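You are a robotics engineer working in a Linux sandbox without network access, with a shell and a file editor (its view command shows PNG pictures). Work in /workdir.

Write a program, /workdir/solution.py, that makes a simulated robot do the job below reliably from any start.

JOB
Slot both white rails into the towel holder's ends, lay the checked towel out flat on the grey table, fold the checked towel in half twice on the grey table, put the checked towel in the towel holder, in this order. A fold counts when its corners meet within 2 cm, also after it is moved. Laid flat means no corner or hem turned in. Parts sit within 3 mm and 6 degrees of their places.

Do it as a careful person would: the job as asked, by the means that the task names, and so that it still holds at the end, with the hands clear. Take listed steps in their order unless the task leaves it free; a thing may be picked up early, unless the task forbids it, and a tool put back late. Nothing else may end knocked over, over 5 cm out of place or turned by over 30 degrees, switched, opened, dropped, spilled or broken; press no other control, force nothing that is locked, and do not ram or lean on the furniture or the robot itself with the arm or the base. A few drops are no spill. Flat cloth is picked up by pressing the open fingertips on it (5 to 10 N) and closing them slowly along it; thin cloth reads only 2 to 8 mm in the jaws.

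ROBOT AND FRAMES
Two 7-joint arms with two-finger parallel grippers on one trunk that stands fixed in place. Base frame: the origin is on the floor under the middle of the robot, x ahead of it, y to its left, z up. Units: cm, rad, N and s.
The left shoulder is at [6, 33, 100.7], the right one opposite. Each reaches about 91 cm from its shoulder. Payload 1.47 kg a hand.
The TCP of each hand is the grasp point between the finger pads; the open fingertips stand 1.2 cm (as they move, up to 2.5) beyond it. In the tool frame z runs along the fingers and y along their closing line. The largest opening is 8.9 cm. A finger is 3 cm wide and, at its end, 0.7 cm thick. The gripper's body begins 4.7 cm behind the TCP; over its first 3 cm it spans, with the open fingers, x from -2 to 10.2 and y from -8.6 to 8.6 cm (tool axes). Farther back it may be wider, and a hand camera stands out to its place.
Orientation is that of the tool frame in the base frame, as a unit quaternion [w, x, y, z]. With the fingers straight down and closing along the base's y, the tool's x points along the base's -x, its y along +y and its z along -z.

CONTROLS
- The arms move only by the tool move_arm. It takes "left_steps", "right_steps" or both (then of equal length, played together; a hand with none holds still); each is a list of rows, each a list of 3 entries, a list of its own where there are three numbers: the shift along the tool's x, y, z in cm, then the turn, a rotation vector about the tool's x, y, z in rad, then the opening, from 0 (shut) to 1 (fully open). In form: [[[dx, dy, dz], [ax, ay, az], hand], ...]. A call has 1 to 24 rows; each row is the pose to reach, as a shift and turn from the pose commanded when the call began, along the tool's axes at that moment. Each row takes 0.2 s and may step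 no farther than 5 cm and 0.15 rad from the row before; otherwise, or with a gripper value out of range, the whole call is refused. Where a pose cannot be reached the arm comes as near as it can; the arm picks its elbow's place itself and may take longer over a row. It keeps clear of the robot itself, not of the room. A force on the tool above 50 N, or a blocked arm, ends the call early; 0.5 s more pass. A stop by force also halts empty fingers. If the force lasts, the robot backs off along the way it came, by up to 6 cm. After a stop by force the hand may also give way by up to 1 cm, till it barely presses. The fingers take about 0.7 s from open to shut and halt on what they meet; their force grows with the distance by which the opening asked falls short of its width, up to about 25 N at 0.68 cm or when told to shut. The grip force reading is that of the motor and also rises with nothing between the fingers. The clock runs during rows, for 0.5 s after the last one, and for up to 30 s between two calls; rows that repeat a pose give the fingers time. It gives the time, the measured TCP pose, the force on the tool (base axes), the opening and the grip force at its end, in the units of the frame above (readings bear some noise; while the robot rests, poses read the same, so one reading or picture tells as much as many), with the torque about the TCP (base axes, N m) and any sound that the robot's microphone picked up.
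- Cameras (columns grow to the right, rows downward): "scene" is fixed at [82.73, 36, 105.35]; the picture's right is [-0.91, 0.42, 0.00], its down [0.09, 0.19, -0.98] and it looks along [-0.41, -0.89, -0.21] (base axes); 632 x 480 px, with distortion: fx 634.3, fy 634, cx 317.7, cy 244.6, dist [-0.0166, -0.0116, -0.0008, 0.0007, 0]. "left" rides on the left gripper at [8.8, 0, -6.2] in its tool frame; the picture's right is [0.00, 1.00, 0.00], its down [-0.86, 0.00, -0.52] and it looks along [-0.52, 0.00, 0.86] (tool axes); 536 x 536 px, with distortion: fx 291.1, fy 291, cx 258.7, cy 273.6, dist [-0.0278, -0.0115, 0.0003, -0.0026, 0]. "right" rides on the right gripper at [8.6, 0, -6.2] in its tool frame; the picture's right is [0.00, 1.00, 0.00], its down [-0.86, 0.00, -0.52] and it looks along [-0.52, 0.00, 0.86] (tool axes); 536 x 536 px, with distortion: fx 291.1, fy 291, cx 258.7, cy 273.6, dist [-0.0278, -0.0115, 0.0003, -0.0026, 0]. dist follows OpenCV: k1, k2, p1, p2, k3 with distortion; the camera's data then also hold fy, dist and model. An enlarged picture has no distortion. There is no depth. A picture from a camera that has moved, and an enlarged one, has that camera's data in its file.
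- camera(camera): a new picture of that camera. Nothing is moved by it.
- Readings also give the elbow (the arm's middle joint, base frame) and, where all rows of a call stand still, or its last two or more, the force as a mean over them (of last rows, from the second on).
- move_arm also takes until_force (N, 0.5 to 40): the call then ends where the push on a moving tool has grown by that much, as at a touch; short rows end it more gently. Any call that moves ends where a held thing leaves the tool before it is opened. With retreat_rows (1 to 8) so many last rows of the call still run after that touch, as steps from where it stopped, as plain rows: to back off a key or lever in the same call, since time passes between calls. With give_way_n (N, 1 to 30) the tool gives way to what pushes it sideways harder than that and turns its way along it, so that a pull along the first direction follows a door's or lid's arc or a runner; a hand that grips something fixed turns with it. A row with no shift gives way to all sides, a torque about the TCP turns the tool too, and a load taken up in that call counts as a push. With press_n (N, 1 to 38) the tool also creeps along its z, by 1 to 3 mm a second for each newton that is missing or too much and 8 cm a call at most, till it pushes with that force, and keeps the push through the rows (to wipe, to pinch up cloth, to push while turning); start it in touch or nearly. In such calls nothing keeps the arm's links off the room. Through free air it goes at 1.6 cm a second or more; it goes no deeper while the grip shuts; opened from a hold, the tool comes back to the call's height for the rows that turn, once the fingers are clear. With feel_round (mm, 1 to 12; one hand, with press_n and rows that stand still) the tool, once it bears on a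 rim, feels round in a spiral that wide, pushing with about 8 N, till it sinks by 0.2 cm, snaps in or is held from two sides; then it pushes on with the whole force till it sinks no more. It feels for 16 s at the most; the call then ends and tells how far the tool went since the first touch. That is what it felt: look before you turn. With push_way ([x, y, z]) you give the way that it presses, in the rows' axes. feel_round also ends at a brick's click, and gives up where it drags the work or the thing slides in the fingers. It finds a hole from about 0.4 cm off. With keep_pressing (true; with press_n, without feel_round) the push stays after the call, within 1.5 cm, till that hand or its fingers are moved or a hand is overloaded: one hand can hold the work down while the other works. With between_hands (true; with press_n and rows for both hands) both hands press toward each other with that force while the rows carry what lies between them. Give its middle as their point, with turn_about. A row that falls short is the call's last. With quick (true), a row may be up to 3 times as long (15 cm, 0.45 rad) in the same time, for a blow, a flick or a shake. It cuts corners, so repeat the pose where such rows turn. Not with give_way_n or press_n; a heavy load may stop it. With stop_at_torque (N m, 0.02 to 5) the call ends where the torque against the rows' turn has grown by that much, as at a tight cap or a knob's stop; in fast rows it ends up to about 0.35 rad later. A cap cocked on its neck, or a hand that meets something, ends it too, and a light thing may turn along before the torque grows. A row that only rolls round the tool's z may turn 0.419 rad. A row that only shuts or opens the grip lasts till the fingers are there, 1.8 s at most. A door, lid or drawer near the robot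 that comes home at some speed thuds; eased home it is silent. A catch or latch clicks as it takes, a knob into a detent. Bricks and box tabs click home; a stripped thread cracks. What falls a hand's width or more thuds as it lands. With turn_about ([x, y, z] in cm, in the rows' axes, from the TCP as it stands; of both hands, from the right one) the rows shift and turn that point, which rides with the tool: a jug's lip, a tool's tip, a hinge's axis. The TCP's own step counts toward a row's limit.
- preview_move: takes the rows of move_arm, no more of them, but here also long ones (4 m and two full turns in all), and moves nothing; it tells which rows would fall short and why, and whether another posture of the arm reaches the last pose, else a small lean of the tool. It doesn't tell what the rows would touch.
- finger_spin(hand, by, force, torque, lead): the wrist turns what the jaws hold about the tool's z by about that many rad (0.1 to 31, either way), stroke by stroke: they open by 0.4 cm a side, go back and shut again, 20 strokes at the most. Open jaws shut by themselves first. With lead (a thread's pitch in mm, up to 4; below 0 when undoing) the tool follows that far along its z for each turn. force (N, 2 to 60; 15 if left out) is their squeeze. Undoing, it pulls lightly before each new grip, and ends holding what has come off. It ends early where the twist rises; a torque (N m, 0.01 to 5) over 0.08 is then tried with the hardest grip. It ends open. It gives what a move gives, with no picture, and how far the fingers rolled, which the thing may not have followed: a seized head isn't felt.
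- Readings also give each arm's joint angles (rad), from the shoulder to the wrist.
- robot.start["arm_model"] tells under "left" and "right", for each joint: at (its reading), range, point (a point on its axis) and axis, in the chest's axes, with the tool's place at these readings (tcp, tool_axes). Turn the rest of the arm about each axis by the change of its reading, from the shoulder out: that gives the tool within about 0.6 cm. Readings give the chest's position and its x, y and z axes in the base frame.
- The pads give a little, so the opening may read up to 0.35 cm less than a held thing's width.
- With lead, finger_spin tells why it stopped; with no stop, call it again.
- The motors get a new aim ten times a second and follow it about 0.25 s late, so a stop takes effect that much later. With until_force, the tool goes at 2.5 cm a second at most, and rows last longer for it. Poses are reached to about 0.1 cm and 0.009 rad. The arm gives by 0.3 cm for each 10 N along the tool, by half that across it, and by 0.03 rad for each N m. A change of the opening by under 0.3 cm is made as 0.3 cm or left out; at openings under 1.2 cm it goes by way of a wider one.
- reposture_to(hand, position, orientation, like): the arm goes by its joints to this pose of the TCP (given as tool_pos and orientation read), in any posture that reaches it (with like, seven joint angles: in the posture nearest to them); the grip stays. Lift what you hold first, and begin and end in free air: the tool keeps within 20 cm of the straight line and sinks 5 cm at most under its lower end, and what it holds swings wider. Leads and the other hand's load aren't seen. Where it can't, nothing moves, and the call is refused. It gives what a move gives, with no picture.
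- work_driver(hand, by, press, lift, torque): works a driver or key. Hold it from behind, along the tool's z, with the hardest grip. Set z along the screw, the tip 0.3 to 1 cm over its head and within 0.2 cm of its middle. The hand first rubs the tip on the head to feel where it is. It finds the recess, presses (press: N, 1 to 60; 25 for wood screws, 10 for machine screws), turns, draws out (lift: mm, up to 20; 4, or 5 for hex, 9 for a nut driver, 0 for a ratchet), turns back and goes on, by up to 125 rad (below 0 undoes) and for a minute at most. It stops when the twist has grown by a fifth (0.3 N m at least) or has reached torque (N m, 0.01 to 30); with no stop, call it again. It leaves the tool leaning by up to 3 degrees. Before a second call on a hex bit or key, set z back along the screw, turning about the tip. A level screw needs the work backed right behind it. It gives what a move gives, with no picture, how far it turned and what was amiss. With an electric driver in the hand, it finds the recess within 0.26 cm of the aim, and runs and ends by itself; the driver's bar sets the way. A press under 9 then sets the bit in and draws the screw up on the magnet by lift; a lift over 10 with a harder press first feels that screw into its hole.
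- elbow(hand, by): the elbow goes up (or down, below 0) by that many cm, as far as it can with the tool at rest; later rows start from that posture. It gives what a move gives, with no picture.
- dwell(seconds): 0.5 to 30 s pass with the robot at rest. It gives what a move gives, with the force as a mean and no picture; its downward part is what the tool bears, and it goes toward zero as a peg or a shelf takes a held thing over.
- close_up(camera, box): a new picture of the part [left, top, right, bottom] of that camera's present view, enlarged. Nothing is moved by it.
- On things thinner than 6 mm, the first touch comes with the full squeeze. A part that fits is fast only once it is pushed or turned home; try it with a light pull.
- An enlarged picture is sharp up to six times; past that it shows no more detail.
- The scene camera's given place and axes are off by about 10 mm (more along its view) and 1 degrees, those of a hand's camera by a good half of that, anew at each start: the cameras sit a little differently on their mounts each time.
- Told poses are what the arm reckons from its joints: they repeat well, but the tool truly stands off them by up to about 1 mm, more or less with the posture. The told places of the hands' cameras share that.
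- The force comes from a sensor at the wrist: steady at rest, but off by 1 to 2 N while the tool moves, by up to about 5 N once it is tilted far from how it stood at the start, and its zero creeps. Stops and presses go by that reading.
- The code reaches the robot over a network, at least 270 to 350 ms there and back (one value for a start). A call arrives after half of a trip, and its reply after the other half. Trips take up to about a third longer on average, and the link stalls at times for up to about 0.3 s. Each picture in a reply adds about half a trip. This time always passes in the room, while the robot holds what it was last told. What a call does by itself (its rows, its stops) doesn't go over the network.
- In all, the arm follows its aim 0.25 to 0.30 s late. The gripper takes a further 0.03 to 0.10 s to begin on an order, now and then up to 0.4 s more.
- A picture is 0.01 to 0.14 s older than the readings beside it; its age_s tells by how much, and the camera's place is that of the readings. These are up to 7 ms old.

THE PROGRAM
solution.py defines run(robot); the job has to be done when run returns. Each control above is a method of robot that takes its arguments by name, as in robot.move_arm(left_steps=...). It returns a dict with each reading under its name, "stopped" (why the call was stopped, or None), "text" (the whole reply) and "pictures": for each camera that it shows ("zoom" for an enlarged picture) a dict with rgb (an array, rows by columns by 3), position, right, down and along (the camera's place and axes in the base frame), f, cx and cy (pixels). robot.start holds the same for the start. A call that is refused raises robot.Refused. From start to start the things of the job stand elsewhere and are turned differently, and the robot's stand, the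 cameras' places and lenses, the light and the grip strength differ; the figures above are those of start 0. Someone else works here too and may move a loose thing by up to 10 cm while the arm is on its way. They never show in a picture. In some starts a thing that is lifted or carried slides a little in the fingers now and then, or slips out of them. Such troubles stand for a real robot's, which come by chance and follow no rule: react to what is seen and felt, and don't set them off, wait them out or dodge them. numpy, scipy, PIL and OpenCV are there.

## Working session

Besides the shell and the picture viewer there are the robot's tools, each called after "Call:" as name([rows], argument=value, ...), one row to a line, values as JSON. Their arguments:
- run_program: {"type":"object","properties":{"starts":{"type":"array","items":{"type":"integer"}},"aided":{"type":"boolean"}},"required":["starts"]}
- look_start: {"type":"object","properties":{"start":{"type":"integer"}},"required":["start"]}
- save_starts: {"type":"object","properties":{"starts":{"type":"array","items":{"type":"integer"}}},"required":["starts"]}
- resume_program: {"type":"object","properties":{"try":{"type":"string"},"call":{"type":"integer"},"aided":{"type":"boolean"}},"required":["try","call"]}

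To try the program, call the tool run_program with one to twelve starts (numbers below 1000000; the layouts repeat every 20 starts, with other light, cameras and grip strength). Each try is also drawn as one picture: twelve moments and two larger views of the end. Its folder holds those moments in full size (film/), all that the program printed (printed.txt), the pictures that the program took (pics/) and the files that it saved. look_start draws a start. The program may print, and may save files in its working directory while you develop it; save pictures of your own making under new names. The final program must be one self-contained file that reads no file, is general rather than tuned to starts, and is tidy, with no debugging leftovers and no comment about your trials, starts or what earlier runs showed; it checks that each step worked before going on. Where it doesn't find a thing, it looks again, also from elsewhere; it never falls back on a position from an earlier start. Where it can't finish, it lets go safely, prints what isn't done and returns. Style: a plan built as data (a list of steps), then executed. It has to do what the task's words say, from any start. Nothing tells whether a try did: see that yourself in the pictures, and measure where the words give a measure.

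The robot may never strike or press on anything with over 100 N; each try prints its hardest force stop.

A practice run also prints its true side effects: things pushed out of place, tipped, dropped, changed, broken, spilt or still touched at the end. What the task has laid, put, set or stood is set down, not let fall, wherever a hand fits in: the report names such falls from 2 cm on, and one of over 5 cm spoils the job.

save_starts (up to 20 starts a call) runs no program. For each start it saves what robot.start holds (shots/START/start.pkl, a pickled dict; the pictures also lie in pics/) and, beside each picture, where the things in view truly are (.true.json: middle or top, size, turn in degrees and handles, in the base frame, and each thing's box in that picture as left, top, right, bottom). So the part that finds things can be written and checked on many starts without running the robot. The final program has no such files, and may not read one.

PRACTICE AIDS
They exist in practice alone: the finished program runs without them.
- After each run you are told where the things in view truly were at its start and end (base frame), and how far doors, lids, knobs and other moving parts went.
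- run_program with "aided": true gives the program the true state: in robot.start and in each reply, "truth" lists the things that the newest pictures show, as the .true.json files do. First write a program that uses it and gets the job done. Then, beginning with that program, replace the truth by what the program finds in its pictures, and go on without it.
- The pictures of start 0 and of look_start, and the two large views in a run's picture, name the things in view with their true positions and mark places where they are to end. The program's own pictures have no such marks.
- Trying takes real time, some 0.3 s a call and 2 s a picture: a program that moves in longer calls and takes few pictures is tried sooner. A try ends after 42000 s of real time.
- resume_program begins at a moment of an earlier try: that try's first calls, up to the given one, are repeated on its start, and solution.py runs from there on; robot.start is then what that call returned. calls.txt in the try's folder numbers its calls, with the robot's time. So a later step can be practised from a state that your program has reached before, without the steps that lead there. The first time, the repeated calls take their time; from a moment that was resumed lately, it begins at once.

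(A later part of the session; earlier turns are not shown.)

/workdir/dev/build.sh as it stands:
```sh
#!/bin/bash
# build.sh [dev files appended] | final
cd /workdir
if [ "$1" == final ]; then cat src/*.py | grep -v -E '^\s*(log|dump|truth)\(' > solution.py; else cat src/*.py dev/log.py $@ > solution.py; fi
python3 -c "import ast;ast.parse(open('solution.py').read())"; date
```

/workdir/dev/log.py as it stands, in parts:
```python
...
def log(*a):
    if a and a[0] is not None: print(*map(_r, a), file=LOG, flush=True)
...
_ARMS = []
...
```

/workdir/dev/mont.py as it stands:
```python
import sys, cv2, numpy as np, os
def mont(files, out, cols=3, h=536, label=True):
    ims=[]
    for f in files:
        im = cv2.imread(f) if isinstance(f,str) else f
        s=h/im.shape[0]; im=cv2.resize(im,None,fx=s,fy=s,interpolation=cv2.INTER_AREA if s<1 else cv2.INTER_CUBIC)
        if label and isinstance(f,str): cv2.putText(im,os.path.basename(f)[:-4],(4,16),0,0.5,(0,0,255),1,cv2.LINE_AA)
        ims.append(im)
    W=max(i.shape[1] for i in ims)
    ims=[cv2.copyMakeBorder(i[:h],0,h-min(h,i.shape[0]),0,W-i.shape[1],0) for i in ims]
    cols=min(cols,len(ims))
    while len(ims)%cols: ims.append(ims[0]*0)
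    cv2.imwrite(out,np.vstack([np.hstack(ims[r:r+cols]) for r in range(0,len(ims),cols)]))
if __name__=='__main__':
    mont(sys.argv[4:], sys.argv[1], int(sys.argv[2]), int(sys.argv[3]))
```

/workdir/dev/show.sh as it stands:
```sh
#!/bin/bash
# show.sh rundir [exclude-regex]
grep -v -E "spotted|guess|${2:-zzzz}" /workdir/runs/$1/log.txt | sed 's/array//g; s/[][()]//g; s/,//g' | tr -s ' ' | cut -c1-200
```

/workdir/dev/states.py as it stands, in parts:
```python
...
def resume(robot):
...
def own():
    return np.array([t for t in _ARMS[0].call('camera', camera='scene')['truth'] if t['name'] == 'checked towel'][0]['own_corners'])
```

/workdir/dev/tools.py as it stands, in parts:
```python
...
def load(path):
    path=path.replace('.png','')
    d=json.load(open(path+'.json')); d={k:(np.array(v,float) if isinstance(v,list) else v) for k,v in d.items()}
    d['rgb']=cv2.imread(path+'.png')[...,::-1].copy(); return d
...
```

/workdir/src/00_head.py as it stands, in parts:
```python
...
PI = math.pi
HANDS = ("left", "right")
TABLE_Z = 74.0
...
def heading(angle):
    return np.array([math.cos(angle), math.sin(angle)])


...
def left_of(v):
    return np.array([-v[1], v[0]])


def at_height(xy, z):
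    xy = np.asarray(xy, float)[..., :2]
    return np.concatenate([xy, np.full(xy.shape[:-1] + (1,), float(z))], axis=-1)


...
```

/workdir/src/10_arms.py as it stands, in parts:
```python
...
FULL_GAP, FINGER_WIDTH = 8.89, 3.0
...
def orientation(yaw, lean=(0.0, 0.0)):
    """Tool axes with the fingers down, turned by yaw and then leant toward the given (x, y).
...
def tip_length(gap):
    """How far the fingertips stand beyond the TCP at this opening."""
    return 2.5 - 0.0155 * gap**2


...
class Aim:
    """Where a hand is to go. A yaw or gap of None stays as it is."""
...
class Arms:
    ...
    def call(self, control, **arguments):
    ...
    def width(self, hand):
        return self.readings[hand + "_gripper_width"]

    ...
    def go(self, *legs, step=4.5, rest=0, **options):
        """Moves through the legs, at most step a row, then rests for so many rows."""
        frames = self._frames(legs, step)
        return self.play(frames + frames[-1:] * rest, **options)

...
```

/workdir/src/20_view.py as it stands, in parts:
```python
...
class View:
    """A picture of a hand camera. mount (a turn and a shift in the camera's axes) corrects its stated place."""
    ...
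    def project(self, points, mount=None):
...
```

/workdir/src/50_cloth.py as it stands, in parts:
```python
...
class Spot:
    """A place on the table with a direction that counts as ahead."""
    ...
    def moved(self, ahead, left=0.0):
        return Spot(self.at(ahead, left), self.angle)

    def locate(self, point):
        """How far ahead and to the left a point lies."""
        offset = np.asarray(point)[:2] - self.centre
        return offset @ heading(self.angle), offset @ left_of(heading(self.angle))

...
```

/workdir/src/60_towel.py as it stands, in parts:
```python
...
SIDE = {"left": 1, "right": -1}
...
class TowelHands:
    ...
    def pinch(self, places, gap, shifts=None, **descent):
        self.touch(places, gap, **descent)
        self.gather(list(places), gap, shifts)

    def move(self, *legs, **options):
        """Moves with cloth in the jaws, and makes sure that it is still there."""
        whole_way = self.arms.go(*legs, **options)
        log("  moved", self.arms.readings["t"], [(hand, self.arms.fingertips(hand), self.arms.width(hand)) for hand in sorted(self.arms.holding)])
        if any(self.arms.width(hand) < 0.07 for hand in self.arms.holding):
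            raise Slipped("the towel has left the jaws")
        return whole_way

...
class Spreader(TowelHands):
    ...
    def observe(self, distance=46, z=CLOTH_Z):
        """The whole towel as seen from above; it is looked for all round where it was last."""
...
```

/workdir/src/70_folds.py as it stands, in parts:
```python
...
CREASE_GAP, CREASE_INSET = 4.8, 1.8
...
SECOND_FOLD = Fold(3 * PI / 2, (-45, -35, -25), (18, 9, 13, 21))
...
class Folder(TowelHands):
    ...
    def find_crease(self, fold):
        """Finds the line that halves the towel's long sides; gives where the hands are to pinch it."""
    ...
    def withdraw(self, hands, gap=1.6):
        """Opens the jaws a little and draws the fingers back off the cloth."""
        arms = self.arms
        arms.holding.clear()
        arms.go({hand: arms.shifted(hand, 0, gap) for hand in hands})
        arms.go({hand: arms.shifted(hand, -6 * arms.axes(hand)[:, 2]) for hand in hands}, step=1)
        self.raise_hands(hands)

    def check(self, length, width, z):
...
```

View /workdir/tmp/m.png

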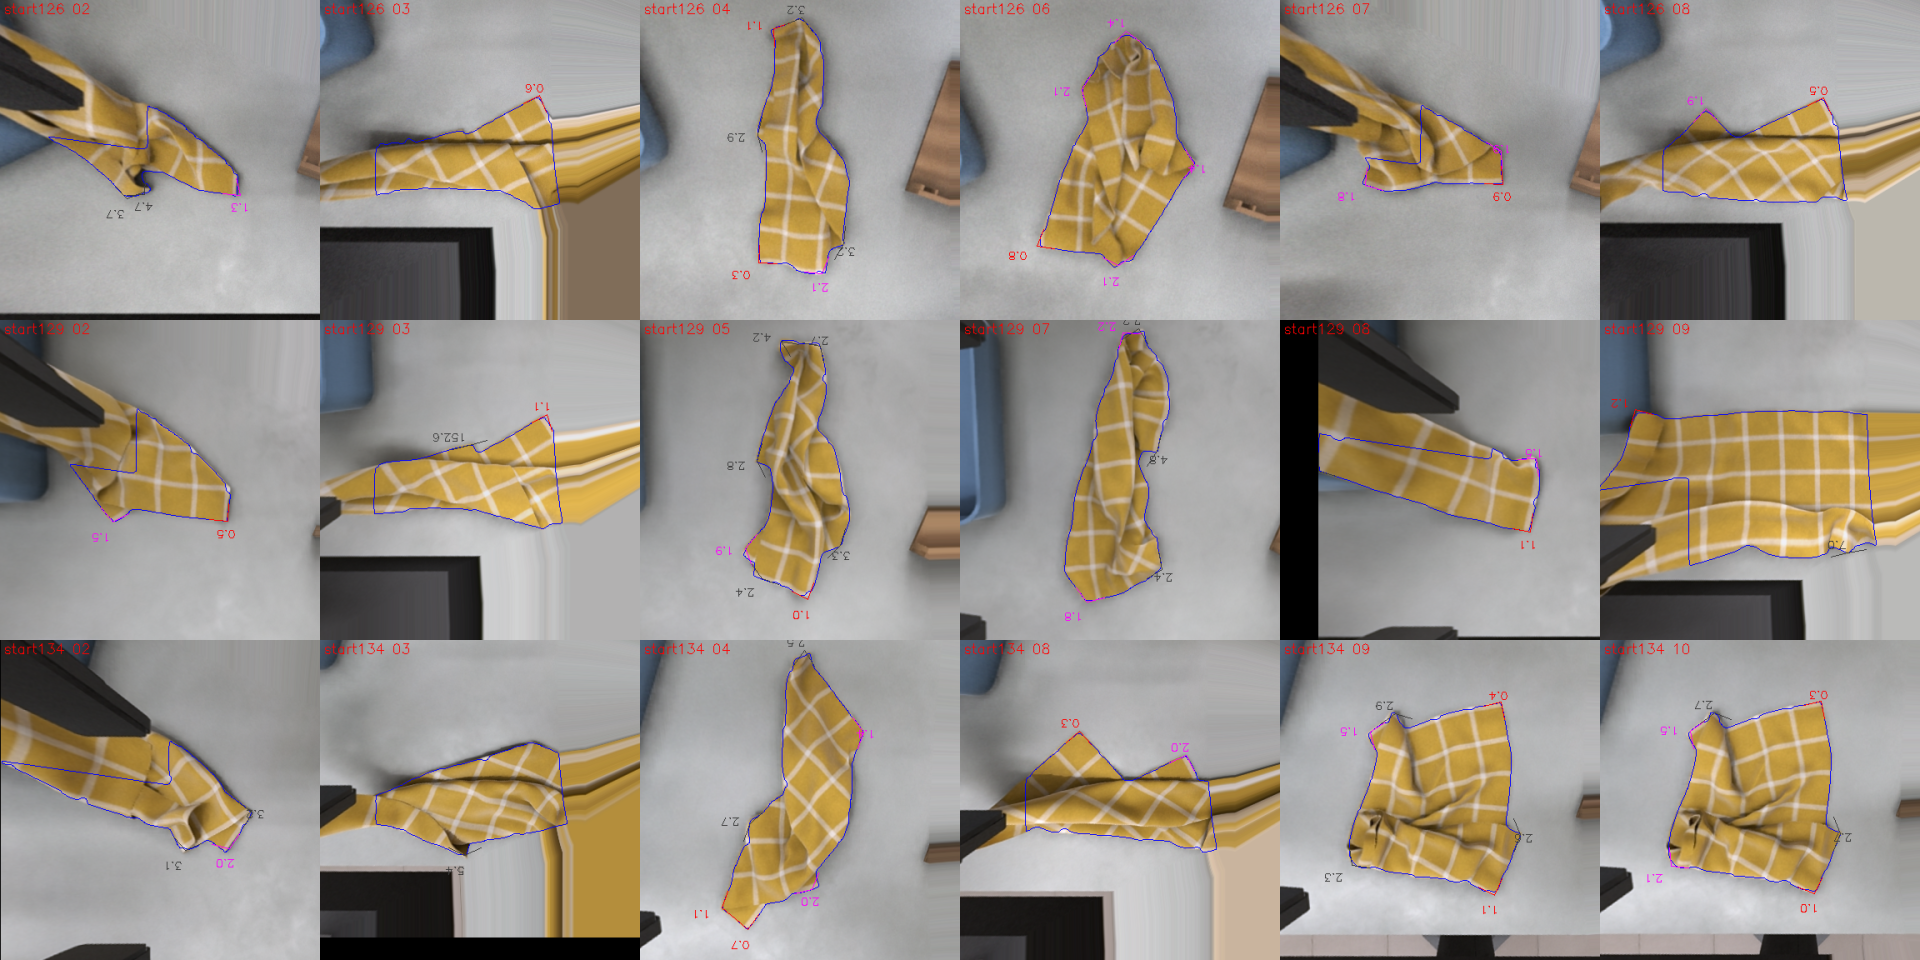

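```bash
cd /workdir && for s in 121 137 133; do echo == $s; bash dev/show.sh 050_start$s "^calib|VARIANT|TRUTH" | sed -n '/^spot/p;/STEP pinch its middle/,$p' | cut -c1-200; done; bash dev/show.sh 050_start139 "TRUTH" | tail -8;  for s in 120 121 123 125 130 131 133 137 139; do echo $s $(grep -E "STEP|TROUBLE|far end" runs/050_start$s/log.txt | sed -n '4,$p' | sed '/pinch its middle/,$d' | sed 's/STEP //; s/array.*//' | cut -c1-60 | tr '\n' '|'); done; grep -n -B2 -A12 "blocked" runs/050_start133/calls.txt | cut -c1-250 | head -30
```

```text
== 121
spot 49. -17.48 0.0 6.5 2.5
STEP pinch its middle 437.5
pinch 'left' 47.87 -3.79 74.16 0.44 7.2 0.01 0. 'right' 49.03 -33.02 74.12 0.24 8.5 0. -0.
STEP fold it in half 455.3
spot 59. -21.48 45.0 5.59 2.5
spot 59. -21.48 45.0 5.59 2.5
 moved 459.1 'left' 47.74 -3.49 99.73 0.24 'right' 48.83 -32.81 99.89 0.24
 moved 465.0 'left' 62.13 2.29 100.17 0.24 'right' 82.85 -18.32 100.52 0.24
TROUBLE OutOfReach'left hand out of reach approached as far as the arm can: row 13 row 13: the arm would meet the other arm; short by 1.7 cm and 0.035 rad'
 moved 480.6 'left' 22.02 -17.69 130.13 0.24
 moved 488.2 'left' 68.99 -17.57 77.36 0.24
== 137
spot 47. -7.95 0.0 4.5 2.0
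STEP pinch its middle 217.5
pinch 'left' 46.96 7.11 74.11 0.23 6.6 0.01 -0. 'right' 46.86 -21.65 74.13 0.36 5.9 0. 0.
STEP fold it in half 235.5
spot 70. -5.95 50.0 5.83 2.5
spot 70. -5.95 50.0 5.83 2.5
 moved 239.2 'left' 46.86 7.41 99.91 0.23 'right' 46.52 -21.7 99.99 0.23
TROUBLE OutOfReach'right hand out of reach approached as far as the arm can: row 5 row 5: joint 5 at its end 1 is at the shoulder; short by 0.6 cm and 0.07 rad'
 moved 263.6 'left' 20.01 -8. 130.11 0.23
 moved 271.5 'left' 67.01 -7.9 76.65 0.23
== 133
spot 54. -24.34 -8.0 2.5 0.5
STEP pinch its middle 232.5
pinch 'left' 56.87 -9.23 74.12 0.32 7.1 0.01 0. 'right' 52.32 -37.89 74.11 0.29 7.5 0. 0.
STEP fold it in half 248.4
spot 71. -29.34 50.0 5.66 2.24
spot 71. -29.34 50.0 5.66 2.24
 moved 252.3 'left' 56.79 -9.08 99.84 0.32 'right' 52.03 -37.89 100.05 0.29
 moved 260.2 'left' 72.16 -5.31 100.91 0.32 'right' 94.41 -23.97 101.25 0.29
 moved 266.1 'left' 52.68 -28.43 75.66 0.32 'right' 74.9 -47.25 75.1 0.29
STEP see that the first fold meets 271.1
cloth 70.21 -30.11 799.41 0.2 0.4 0.5 0.6
folded 33.58 23.53 33.42 23.84 0.55 33.92 24.04 90.72 -31.54 64.66 -10.35 49.77 -28.57 75.5 -49.89
STEP pinch its new middle 281.4
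pinch 'right' 63.94 -37.74 74.15 0.44 7.7 0.01 0.01
TROUBLE Trouble'stopped in row 17 left hand: the arm was blocked; the commanded pose is now the measured one'
 moved 326.9 'right' 27.26 -20.56 129.99 0.4
 moved 334.5 'right' 73.81 -27.14 76.57 0.4
 moved 459.8 'right' 50.72 -14.82 80.92 0.27
pinch 'left' 63.03 -0.95 74.19 0.57 7.1 0.01 -0.01
STEP fold it in half again 468.1
spot 45. -1.7 -25.0 6.1 2.5
 moved 471.5 'left' 62.8 -0.84 93.05 0.23 'right' 49.89 -15.95 93.65 0.27
 moved 474.2 'left' 63.57 0.74 93.66 0.23 'right' 55.13 -17.34 93.59 0.27
 moved 479.4 'left' 42.08 10.57 74.94 0.23 'right' 33.66 -7.58 75.07 0.27
TROUBLE OutOfReach'left hand out of reach approached as far as the arm can: row 2 row 2: joint 1 7 at its end 1 is at the shoulder; short by 1.2 cm and 0.017 rad'
120 hang the towel by a corner 37.2|stretch its diagonal 76.1|lay it down by a hem 125.9|lay the towel flat 172.8|far end True 32.93 [[|far end False 30.66 [[|far end False 31.92 [[|far end False 31.24 [[|far end True 32.59 [[|
121 hang the towel by a corner 36.9|stretch its diagonal 79.9|lay it down by a hem 111.9|lay the towel flat 158.1|far end True 33.43 [[|far end True 30.6 [[|far end False 28.54 [[|far end True 33.36 [[|far end True 30.58 [[|
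123 hang the towel by a corner 42.7|stretch its diagonal 85.3|lay it down by a hem 120.1|lay the towel flat 171.9|far end True 33.14 [[|
125 hang the towel by a corner 37.4|stretch its diagonal 78.2|lay it down by a hem 111.0|lay the towel flat 169.1|far end True 33.16 [[|
130 hang the towel by a corner 36.9|stretch its diagonal 81.0|lay it down by a hem 112.7|lay the towel flat 158.7|far end True 33.32 [[|
131 hang the towel by a corner 37.0|stretch its diagonal 79.8|lay it down by a hem 110.7|lay the towel flat 155.8|far end True 33.5 [[|
133 hang the towel by a corner 40.5|stretch its diagonal 84.1|lay it down by a hem 120.5|lay the towel flat 169.1|far end True 33.21 [[|
137 hang the towel by a corner 37.1|stretch its diagonal 81.7|lay it down by a hem 113.9|lay the towel flat 161.7|far end True 33.17 [[|
139 hang the towel by a corner 42.9|stretch its diagonal 79.8|lay it down by a hem 115.9|lay the towel flat 160.1|far end True 33.48 [[|far end False 28.48 [[|far end True 29.45 [[|far end False 27.57 [[|far end True 33.01 [[|
```

```bash
cd /workdir && python3 - <<'E'
import pickle,numpy as np
s=pickle.load(open('shots/0/start.pkl','rb'))
m=s['arm_model']
for h in ('left','right'):
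    print(h)
    for k,v in m[h].items():
        if isinstance(v,list) and isinstance(v[0],dict):
            for j in v: print('  ',j)
        else: print('  ',k,v)
E
```

```text
left
   at [0.58853, 0.3002, 0.23667, 1.5043, -0.07138, 1.34547, -2.31064]
   range [[-3.05433, 3.05433], [-2.02458, 2.05949], [-3.05433, 3.05433], [-0.05236, 3.15905], [-3.05433, 3.05433], [-1.65806, 3.10669], [-3.05433, 3.05433]]
   point [[6.0, 33.0, 0.0], [6.0, 33.0, 0.0], [13.21, 28.19, 27.99], [16.58, 24.46, 26.48], [40.66, -1.1, 26.37], [40.66, -1.1, 26.37], [45.78, -6.72, 16.67]]
   axis [[0.0, 0.0, -1.0], [0.5552, 0.8317, 0.0], [-0.246, 0.1642, -0.9553], [0.726, 0.6842, -0.0694], [-0.6571, 0.72, 0.2233], [0.7386, 0.6741, 0.0002], [-0.0001, -0.0001, 1.0]]
   slides [False, False, False, False, False, False, False]
   tcp [45.78, -6.71, 1.69]
   tool_axes [[-1.0, 0.0, -0.0001], [0.0, 1.0, 0.0001], [0.0001, 0.0001, -1.0]]
right
   at [-1.23534, -0.24365, -0.01361, 2.23437, -0.00436, 1.15279, 1.89473]
   range [[-3.05433, 3.05433], [-2.02458, 2.05949], [-3.05433, 3.05433], [-0.05236, 3.15905], [-3.05433, 3.05433], [-1.65806, 3.10669], [-3.05433, 3.05433]]
   point [[6.0, -33.0, 0.0], [6.0, -33.0, 0.0], [3.67, -26.33, 28.43], [5.28, -31.16, 29.7], [16.21, -63.82, 22.81], [16.21, -63.82, 22.81], [18.62, -71.0, 13.1]]
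   axis [[0.0, 0.0, 1.0], [0.9443, 0.3292, 0.0], [-0.0794, 0.2278, 0.9705], [0.9485, 0.3167, 0.0033], [0.2904, -0.8657, -0.4078], [0.948, 0.3183, -0.0006], [-0.0012, 0.0016, -1.0]]
   slides [False, False, False, False, False, False, False]
   tcp [18.6, -70.98, -1.88]
   tool_axes [[-1.0, 0.0, 0.0012], [0.0, 1.0, 0.0016], [-0.0012, 0.0016, -1.0]]
```

```bash
cd /workdir
for s in 125 131 130; do grep -n "pinch its new middle" runs/050_start$s/log.txt; done; grep -E "28[5-9]\.[0-9]|29[0-9]\.[0-9]" runs/050_start125/calls.txt | head; grep -E " 28[4-7]\.[0-9]" runs/039_start107/calls.txt | head
```

```text
74:STEP pinch its new middle 289.2
74:STEP pinch its new middle 262.2
74:STEP pinch its new middle 266.0
102 286.1 s move_arm
103 286.5 s camera
104 289.2 s move_arm
105 289.6 s camera
106 295.5 s move_arm
107 297.2 s move_arm
108 299.7 s move_arm
105 284.2 s camera
106 286.0 s move_arm
107 286.3 s camera
```

```bash
cd /workdir && grep -E " 26[1-3]\.[0-9]" runs/050_start131/calls.txt; python3 dev/mkstate.py 050_start131:262.2 050_start125:289.2 && cat > dev/h7.py <<'E'
V = dict(top=0.8, alpha=0.55, s=7.0, beta=0.45, depth=2.4, out=0.3)
def zoom_on(point, half=60):
    arms = _ARMS[0]
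    pic = arms.call('camera', camera='scene')['pictures']['scene']
    u, v = View(pic, np.zeros(6)).project(np.asarray(point, float)[None])[0]
    u, v = np.clip(u, half + 1, 630 - half), np.clip(v, half + 1, 478 - half)
    arms.call('close_up', camera='scene', box=[int(u - half), int(v - half), int(u + half), int(v + half)])
def run(robot):
    start, plan, arms, eye, work, sp, fo = resume(robot)
    print(start, V)
    sp.observe(36, TABLE_Z + 0.4)
    places = fo.find_crease(SECOND_FOLD)
    crease, yaw = fo.crease, places['right'][1]
    L = 2 * (fo.half + CREASE_INSET); O = crease.at(0, L / 2); u = -left_of(heading(crease.angle)); sR = L - CREASE_INSET
    def show(tag):
        C = own(); print(tag, [(round(crease.locate(c)[0], 1), round(crease.locate(c)[1] - L / 2, 1), round(c[2] - 74, 1)) for c in C], arms.width('left'), arms.width('right'))
    def by_apex(hand, apex, lean, gap, depth=2.0, yaw=yaw):
        axes = orientation(yaw, lean)
        return Aim(apex + (depth - tip_length(gap)) * axes[:, 2], yaw, gap, np.array(lean))
    def on_crease(s, a): return at_height(O + s * math.cos(a) * u, TABLE_Z + 0.3 + s * math.sin(a))
    show('flat')
    fo.pinch({'right': places['right']}, CREASE_GAP)
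    a0 = 2.0 / sR
    def right(a): return {'right': by_apex('right', on_crease(sR, a), -V['out'] * u * min(1, (a - a0) / 0.3), 0.0)}
    target = on_crease(V['s'], V['alpha'])
    arms.go({'left': by_apex('left', target + at_height(-6 * u, 12), V['beta'] * u, FULL_GAP)})
    fo.move(*[right(a) for a in np.linspace(a0, V['top'], 7)[1:]], step=1.5, rest=1)
    show('top'); zoom_on(target, 130); arms.call('camera', camera='left')
    fo.move(*[right(a) for a in np.linspace(V['top'], V['alpha'], 3)[1:]], step=1.5, rest=1)
    show('back'); zoom_on(target, 130)
    arms.go({'left': by_apex('left', target, V['beta'] * u, FULL_GAP, -4)}, {'left': by_apex('left', target, V['beta'] * u, FULL_GAP, V['depth'])}, step=2)
    arms.call('camera', camera='left')
    arms.go(*[{'left': by_apex('left', target, V['beta'] * u, g, V['depth'])} for g in np.linspace(8, 3, 6)])
    arms.call('camera', camera='left')
    arms.go(*[{'left': by_apex('left', target, V['beta'] * u, g, V['depth'])} for g in (2.2, 1.4, 0)], rest=2)
    arms.holding.add('left'); show('gripped'); arms.call('camera', camera='left')
    half = (sR - V['s']) / 2; drop = fo.flap - 0.3
    mid = Spot(O + (sR + V['s']) / 2 * u, crease.angle)
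    def at(spot, height, lean=0.0):
        side = left_of(heading(spot.angle))
        return {hand: by_apex(hand, at_height(spot.at(0, SIDE[hand] * half), TABLE_Z + height),
                              lean * heading(spot.angle) + (-V['out'] * -side if hand == 'right' else (V['alpha'] - V['beta']) * side), 0.0,
                              2.0 if hand == 'right' else V['depth'], spot.angle + 3 * PI / 2) for hand in HANDS}
    fo.move(at(mid, 13), at(mid, drop + 4), step=2, rest=2)
    show('hanging'); zoom_on(at_height(mid.centre, 85), 130)
    landing = Spot(np.array([49.0, mid.centre[1] + 3]), math.radians(-25))
    end = landing.moved(-drop / 2, -2.5)
    fo.move(at(end.moved(drop + 8), drop + 4), step=2, rest=3)
    fo.move(at(end.moved(drop + 7), drop + 1.2), at(end.moved(drop - 4), drop - 3.5, 0.2), at(end.moved(3), 4.5, 0.6), at(end.moved(0.5), 2.9, 0.6), step=2)
    fo.withdraw(HANDS)
    sp.where = landing.centre
    fo.check(99, 99, TABLE_Z + 0.8); print(open('log.txt').read()[-330:])
E
bash dev/build.sh dev/states.py dev/h7.py && python3 dev/undef.py
```

```text
100 262.2 s move_arm
101 262.5 s camera
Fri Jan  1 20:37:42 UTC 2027
undefined set()
unused {'can_go'}
unknown attrs set()
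```

Call:
resume_program(try="050_start131", call=101, aided=true)

```text
start 131: the program crashed; ended at 333 s after 36 calls; force stops 0; side effects: none; picture: runs/051_start131/film.png
truly, at the start (base frame, cm): towel holder middle [55.1, -57.5, 76.5], turned 88.0 degrees; white rail middle [54.9, -61.1, 76.9], turned 178.0 degrees; white rail middle [55.2, -53.9, 76.9], turned 178.0 degrees; checked towel middle [56.0, -20.2, 76.3], its own corners [[46.2, -21.8, 74.1], [52.9, -29.6, 74.9], [69.2, -11.7, 74.1], [50.2, -23.6, 78.7]], 18% lying open; grey table top [68.5, -33.0, 74.0], turned 90.0 degrees; towel holder top [55.1, -57.5, 74.8], turned 88.0 degrees
truly, at the end (base frame, cm): towel holder middle [55.1, -57.5, 76.5], turned 88.0 degrees; white rail middle [54.9, -61.1, 76.9], turned 178.0 degrees; white rail middle [55.2, -53.9, 76.9], turned 178.0 degrees; checked towel middle [48.3, -16.1, 74.7], its own corners [[58.4, -8.0, 74.5], [54.3, -7.2, 74.1], [59.7, -8.2, 74.1], [59.5, -7.5, 74.4]], 26% lying open; grey table top [68.5, -33.0, 74.0], turned 90.0 degrees; towel holder top [55.1, -57.5, 74.8], turned 88.0 degrees
131 {'top': 0.8, 'alpha': 0.55, 's': 7.0, 'beta': 0.45, 'depth': 2.4, 'out': 0.3}
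flat [(17.0, -0.1, 0.7), (-16.3, 0.0, 0.3), (-17.1, -0.3, 0.1), (16.6, -0.3, 0.2)] 4.87 4.87
top [(14.6, -6.0, 0.5), (-14.8, -4.8, 0.4), (-15.5, -5.4, 0.1), (14.4, -6.0, 0.2)] 8.88 0.53
back [(14.6, -6.0, 0.5), (-14.8, -4.8, 0.3), (-15.5, -5.4, 0.1), (14.4, -6.0, 0.2)] 8.88 0.53
gripped [(13.0, -4.7, 0.4), (-11.2, -2.8, 0.2), (-13.6, -3.7, 0.1), (13.7, -5.5, 0.2)] 0.41 0.53
hanging [(0.1, 0.9, 7.1), (-3.7, -0.9, 7.1), (-1.8, 1.2, 5.0), (-1.6, 0.9, 5.7)] 0.41 0.53
Traceback (most recent call last):
  File "solution.py", line 1866, in run
    fo.withdraw(HANDS)
    ~~~~~~~~~~~^^^^^^^
  File "solution.py", line 1622, in withdraw
    self.raise_hands(hands)
    ~~~~~~~~~~~~~~~~^^^^^^^
  File "solution.py", line 1274, in raise_hands
    arms.go({hand: arms.shifted(hand, np.array([0, 0, max(0.0, z - arms.fingertips(hand)[2])])) for hand in hands})
    ~~~~~~~^^^^^^^^^^^^^^^^^^^^^^^^^^^^^^^^^^^^^^^^^^^^^^^^^^^^^^^^^^^^^^^^^^^^^^^^^^^^^^^^^^^^^^^^^^^^^^^^^^^^^^^^
  File "solution.py", line 269, in go
    return self.play(frames + frames[-1:] * rest, **options)
           ~~~~~~~~~^^^^^^^^^^^^^^^^^^^^^^^^^^^^^^^^^^^^^^^^
  File "solution.py", line 263, in play
    raise OutOfReach(next(line for line in reply["text"].splitlines() if "out of reach" in line))
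<run_path>.OutOfReach: right hand out of reach, approached as far as the arm can: row 2 (row 2: joint 4 at its end (1 is at the shoulder); short by 2.8 cm and 0.0 rad)
```

```bash
cd /workdir && ls runs/051_start131/pics/*.png | xargs -n1 basename | tr '\n' ' '; python3 dev/mont.py tmp/m.png 4 440 $(ls runs/051_start131/pics/*.png | grep -E "zoom|left" | grep -v /000_)
```

```text
131_right.png 134_right.png 136_right.png 138_scene.png 145_scene.png 146_scene.png 147_zoom.png 148_left.png 150_scene.png 151_scene.png 152_zoom.png 154_left.png 156_left.png 159_scene.png 160_left.png 162_scene.png 163_scene.png 164_zoom.png 
```

View /workdir/tmp/m.png

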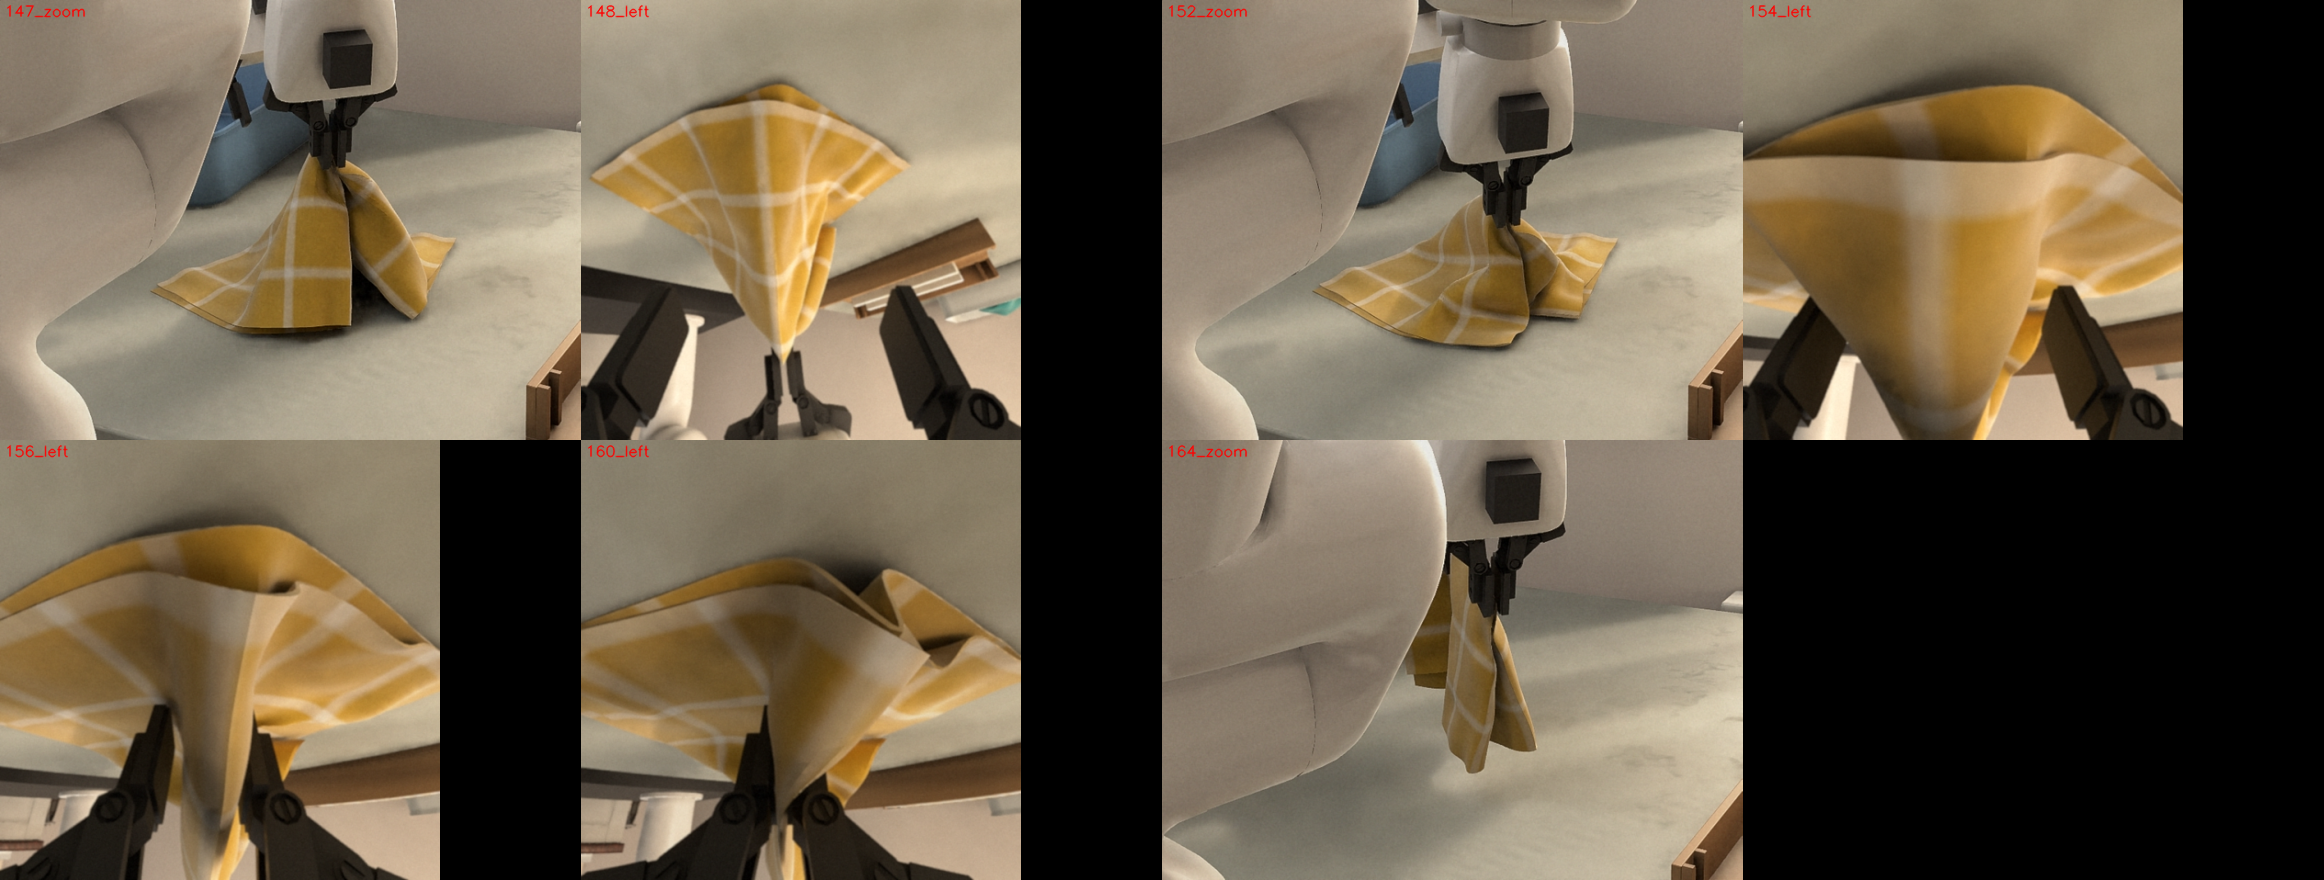

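```bash
cd /workdir
cat > dev/t21.py <<'E'
import re,sys,glob,ast,numpy as np
np.set_printoptions(precision=1,suppress=True,linewidth=200)
for d in sys.argv[1:]:
    L=open(d+'/log.txt').read().split('\n')
    if not any('STEP pinch its middle' in l for l in L): continue
    k=[i for i,l in enumerate(L) if 'STEP pinch its middle' in l][-1]
    T=lambda l:np.array(ast.literal_eval(l[l.index('[['):l.index(']]')+2]))
    rows=[[l for l in L[:k] if 'TRUTH' in l][-1]]+[l for l in L[k:] if 'TRUTH' in l][:4]
    out=d[-12:]
    for j,l in enumerate(rows):
        C=T(l)[:,:2]
        a=C[0]-C[1]+C[3]-C[2]; a/=np.linalg.norm(a); b=np.array([-a[1],a[0]])
        out+=f' | sk {(C[0]-C[3])@a:4.1f} {(C[1]-C[2])@a:4.1f}' + (f' len {abs((C[0]-C[3])@b):4.1f} {abs((C[1]-C[2])@b):4.1f}' if j in(0,1,4) else '')
    print(out, [re.findall(r'\]\), (\d\.\d+),',l) for l in L[k:k+2] if l.startswith('pinch')])
E
python3 dev/t21.py runs/039_* runs/050_*
```

```text
039_start102 | sk  2.4  1.0 len 46.8 46.3 | sk  1.4  1.6 len 43.2 42.4 | sk  1.1  1.8 | sk  0.9  1.7 | sk  1.0  2.2 len  1.0  2.0 [['0.49', '0.24']]
039_start103 | sk  1.5 -1.0 len 47.0 46.7 | sk  1.1  0.3 len 43.3 43.3 | sk  0.7  0.2 | sk  0.4  0.0 | sk  0.6  0.4 len  0.5  0.2 [['0.32', '0.32']]
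039_start107 | sk -1.1  0.5 len 47.2 46.4 | sk -0.2  0.2 len 43.4 43.1 | sk  0.0  0.3 | sk  0.4  0.6 | sk -0.1  0.1 len  0.3  0.2 [['0.24', '0.24']]
039_start108 | sk -0.4 -0.9 len 46.6 46.9 | sk -0.3 -0.4 len 43.4 43.1 | sk -0.2  0.0 | sk  0.3  0.4 | sk -0.2 -0.3 len  0.2  0.6 [['0.29', '0.29']]
039_start112 | sk -1.0  0.9 len 46.5 46.0 | sk  0.1  0.8 len 43.2 42.9 | sk  0.7  1.0 | sk  1.1  1.4 | sk  0.6  0.8 len  0.1  0.5 [['0.56', '0.23']]
050_start120 | sk -0.9  1.1 len 47.2 46.9 | sk  0.4  0.9 len 43.5 43.2 | sk  0.3  1.0 | sk  0.6  1.1 | sk  0.4  0.6 len  0.2  0.8 [['0.22', '0.44']]
050_start121 | sk  1.6 -1.0 len 46.4 46.9 | sk  1.0  0.1 len 43.3 43.2 | sk  0.9  0.8 | sk  0.9  0.8 [['0.44', '0.24']]
050_start123 | sk -0.7  1.7 len 46.6 46.7 | sk  0.5  0.8 len 43.3 43.2 | sk  0.4  0.7 | sk  0.9  1.1 | sk  0.5  0.5 len  0.1  0.5 [['0.31', '0.31']]
050_start125 | sk -0.9  1.7 len 46.8 46.9 | sk  0.4  1.1 len 43.3 43.3 | sk  0.2  0.9 | sk  0.5  1.1 | sk  0.1  0.6 len  0.0  0.1 [['0.4', '0.32']]
050_start130 | sk -0.3  1.7 len 47.0 47.2 | sk  0.7  1.0 len 43.5 43.5 | sk  0.8  0.9 | sk  1.0  1.1 | sk  0.6  0.8 len  0.1  0.3 [['0.23', '0.36']]
050_start131 | sk -0.5  2.3 len 47.1 47.0 | sk  0.8  1.3 len 43.4 43.4 | sk  0.6  1.4 | sk  0.6  1.2 | sk  0.4  0.9 len  0.2  0.4 [['0.36', '0.31']]
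050_start133 | sk -0.2  1.8 len 46.9 46.8 | sk  1.1  1.2 len 43.5 43.2 | sk  0.5  0.9 | sk  1.0  1.1 | sk  0.6  0.5 len  0.5  0.2 [['0.32', '0.29']]
050_start137 | sk -0.7  1.3 len 46.6 46.7 | sk  0.5  1.0 len 43.3 43.1 | sk  0.6  1.1 [['0.23', '0.36']]
050_start139 | sk  1.3 -0.3 len 46.7 47.0 | sk  0.8  0.8 len 43.2 43.3 | sk  0.2  0.8 | sk  0.2  0.9 | sk  0.9  0.7 len  0.8  0.4 [['0.44', '0.23']]
```

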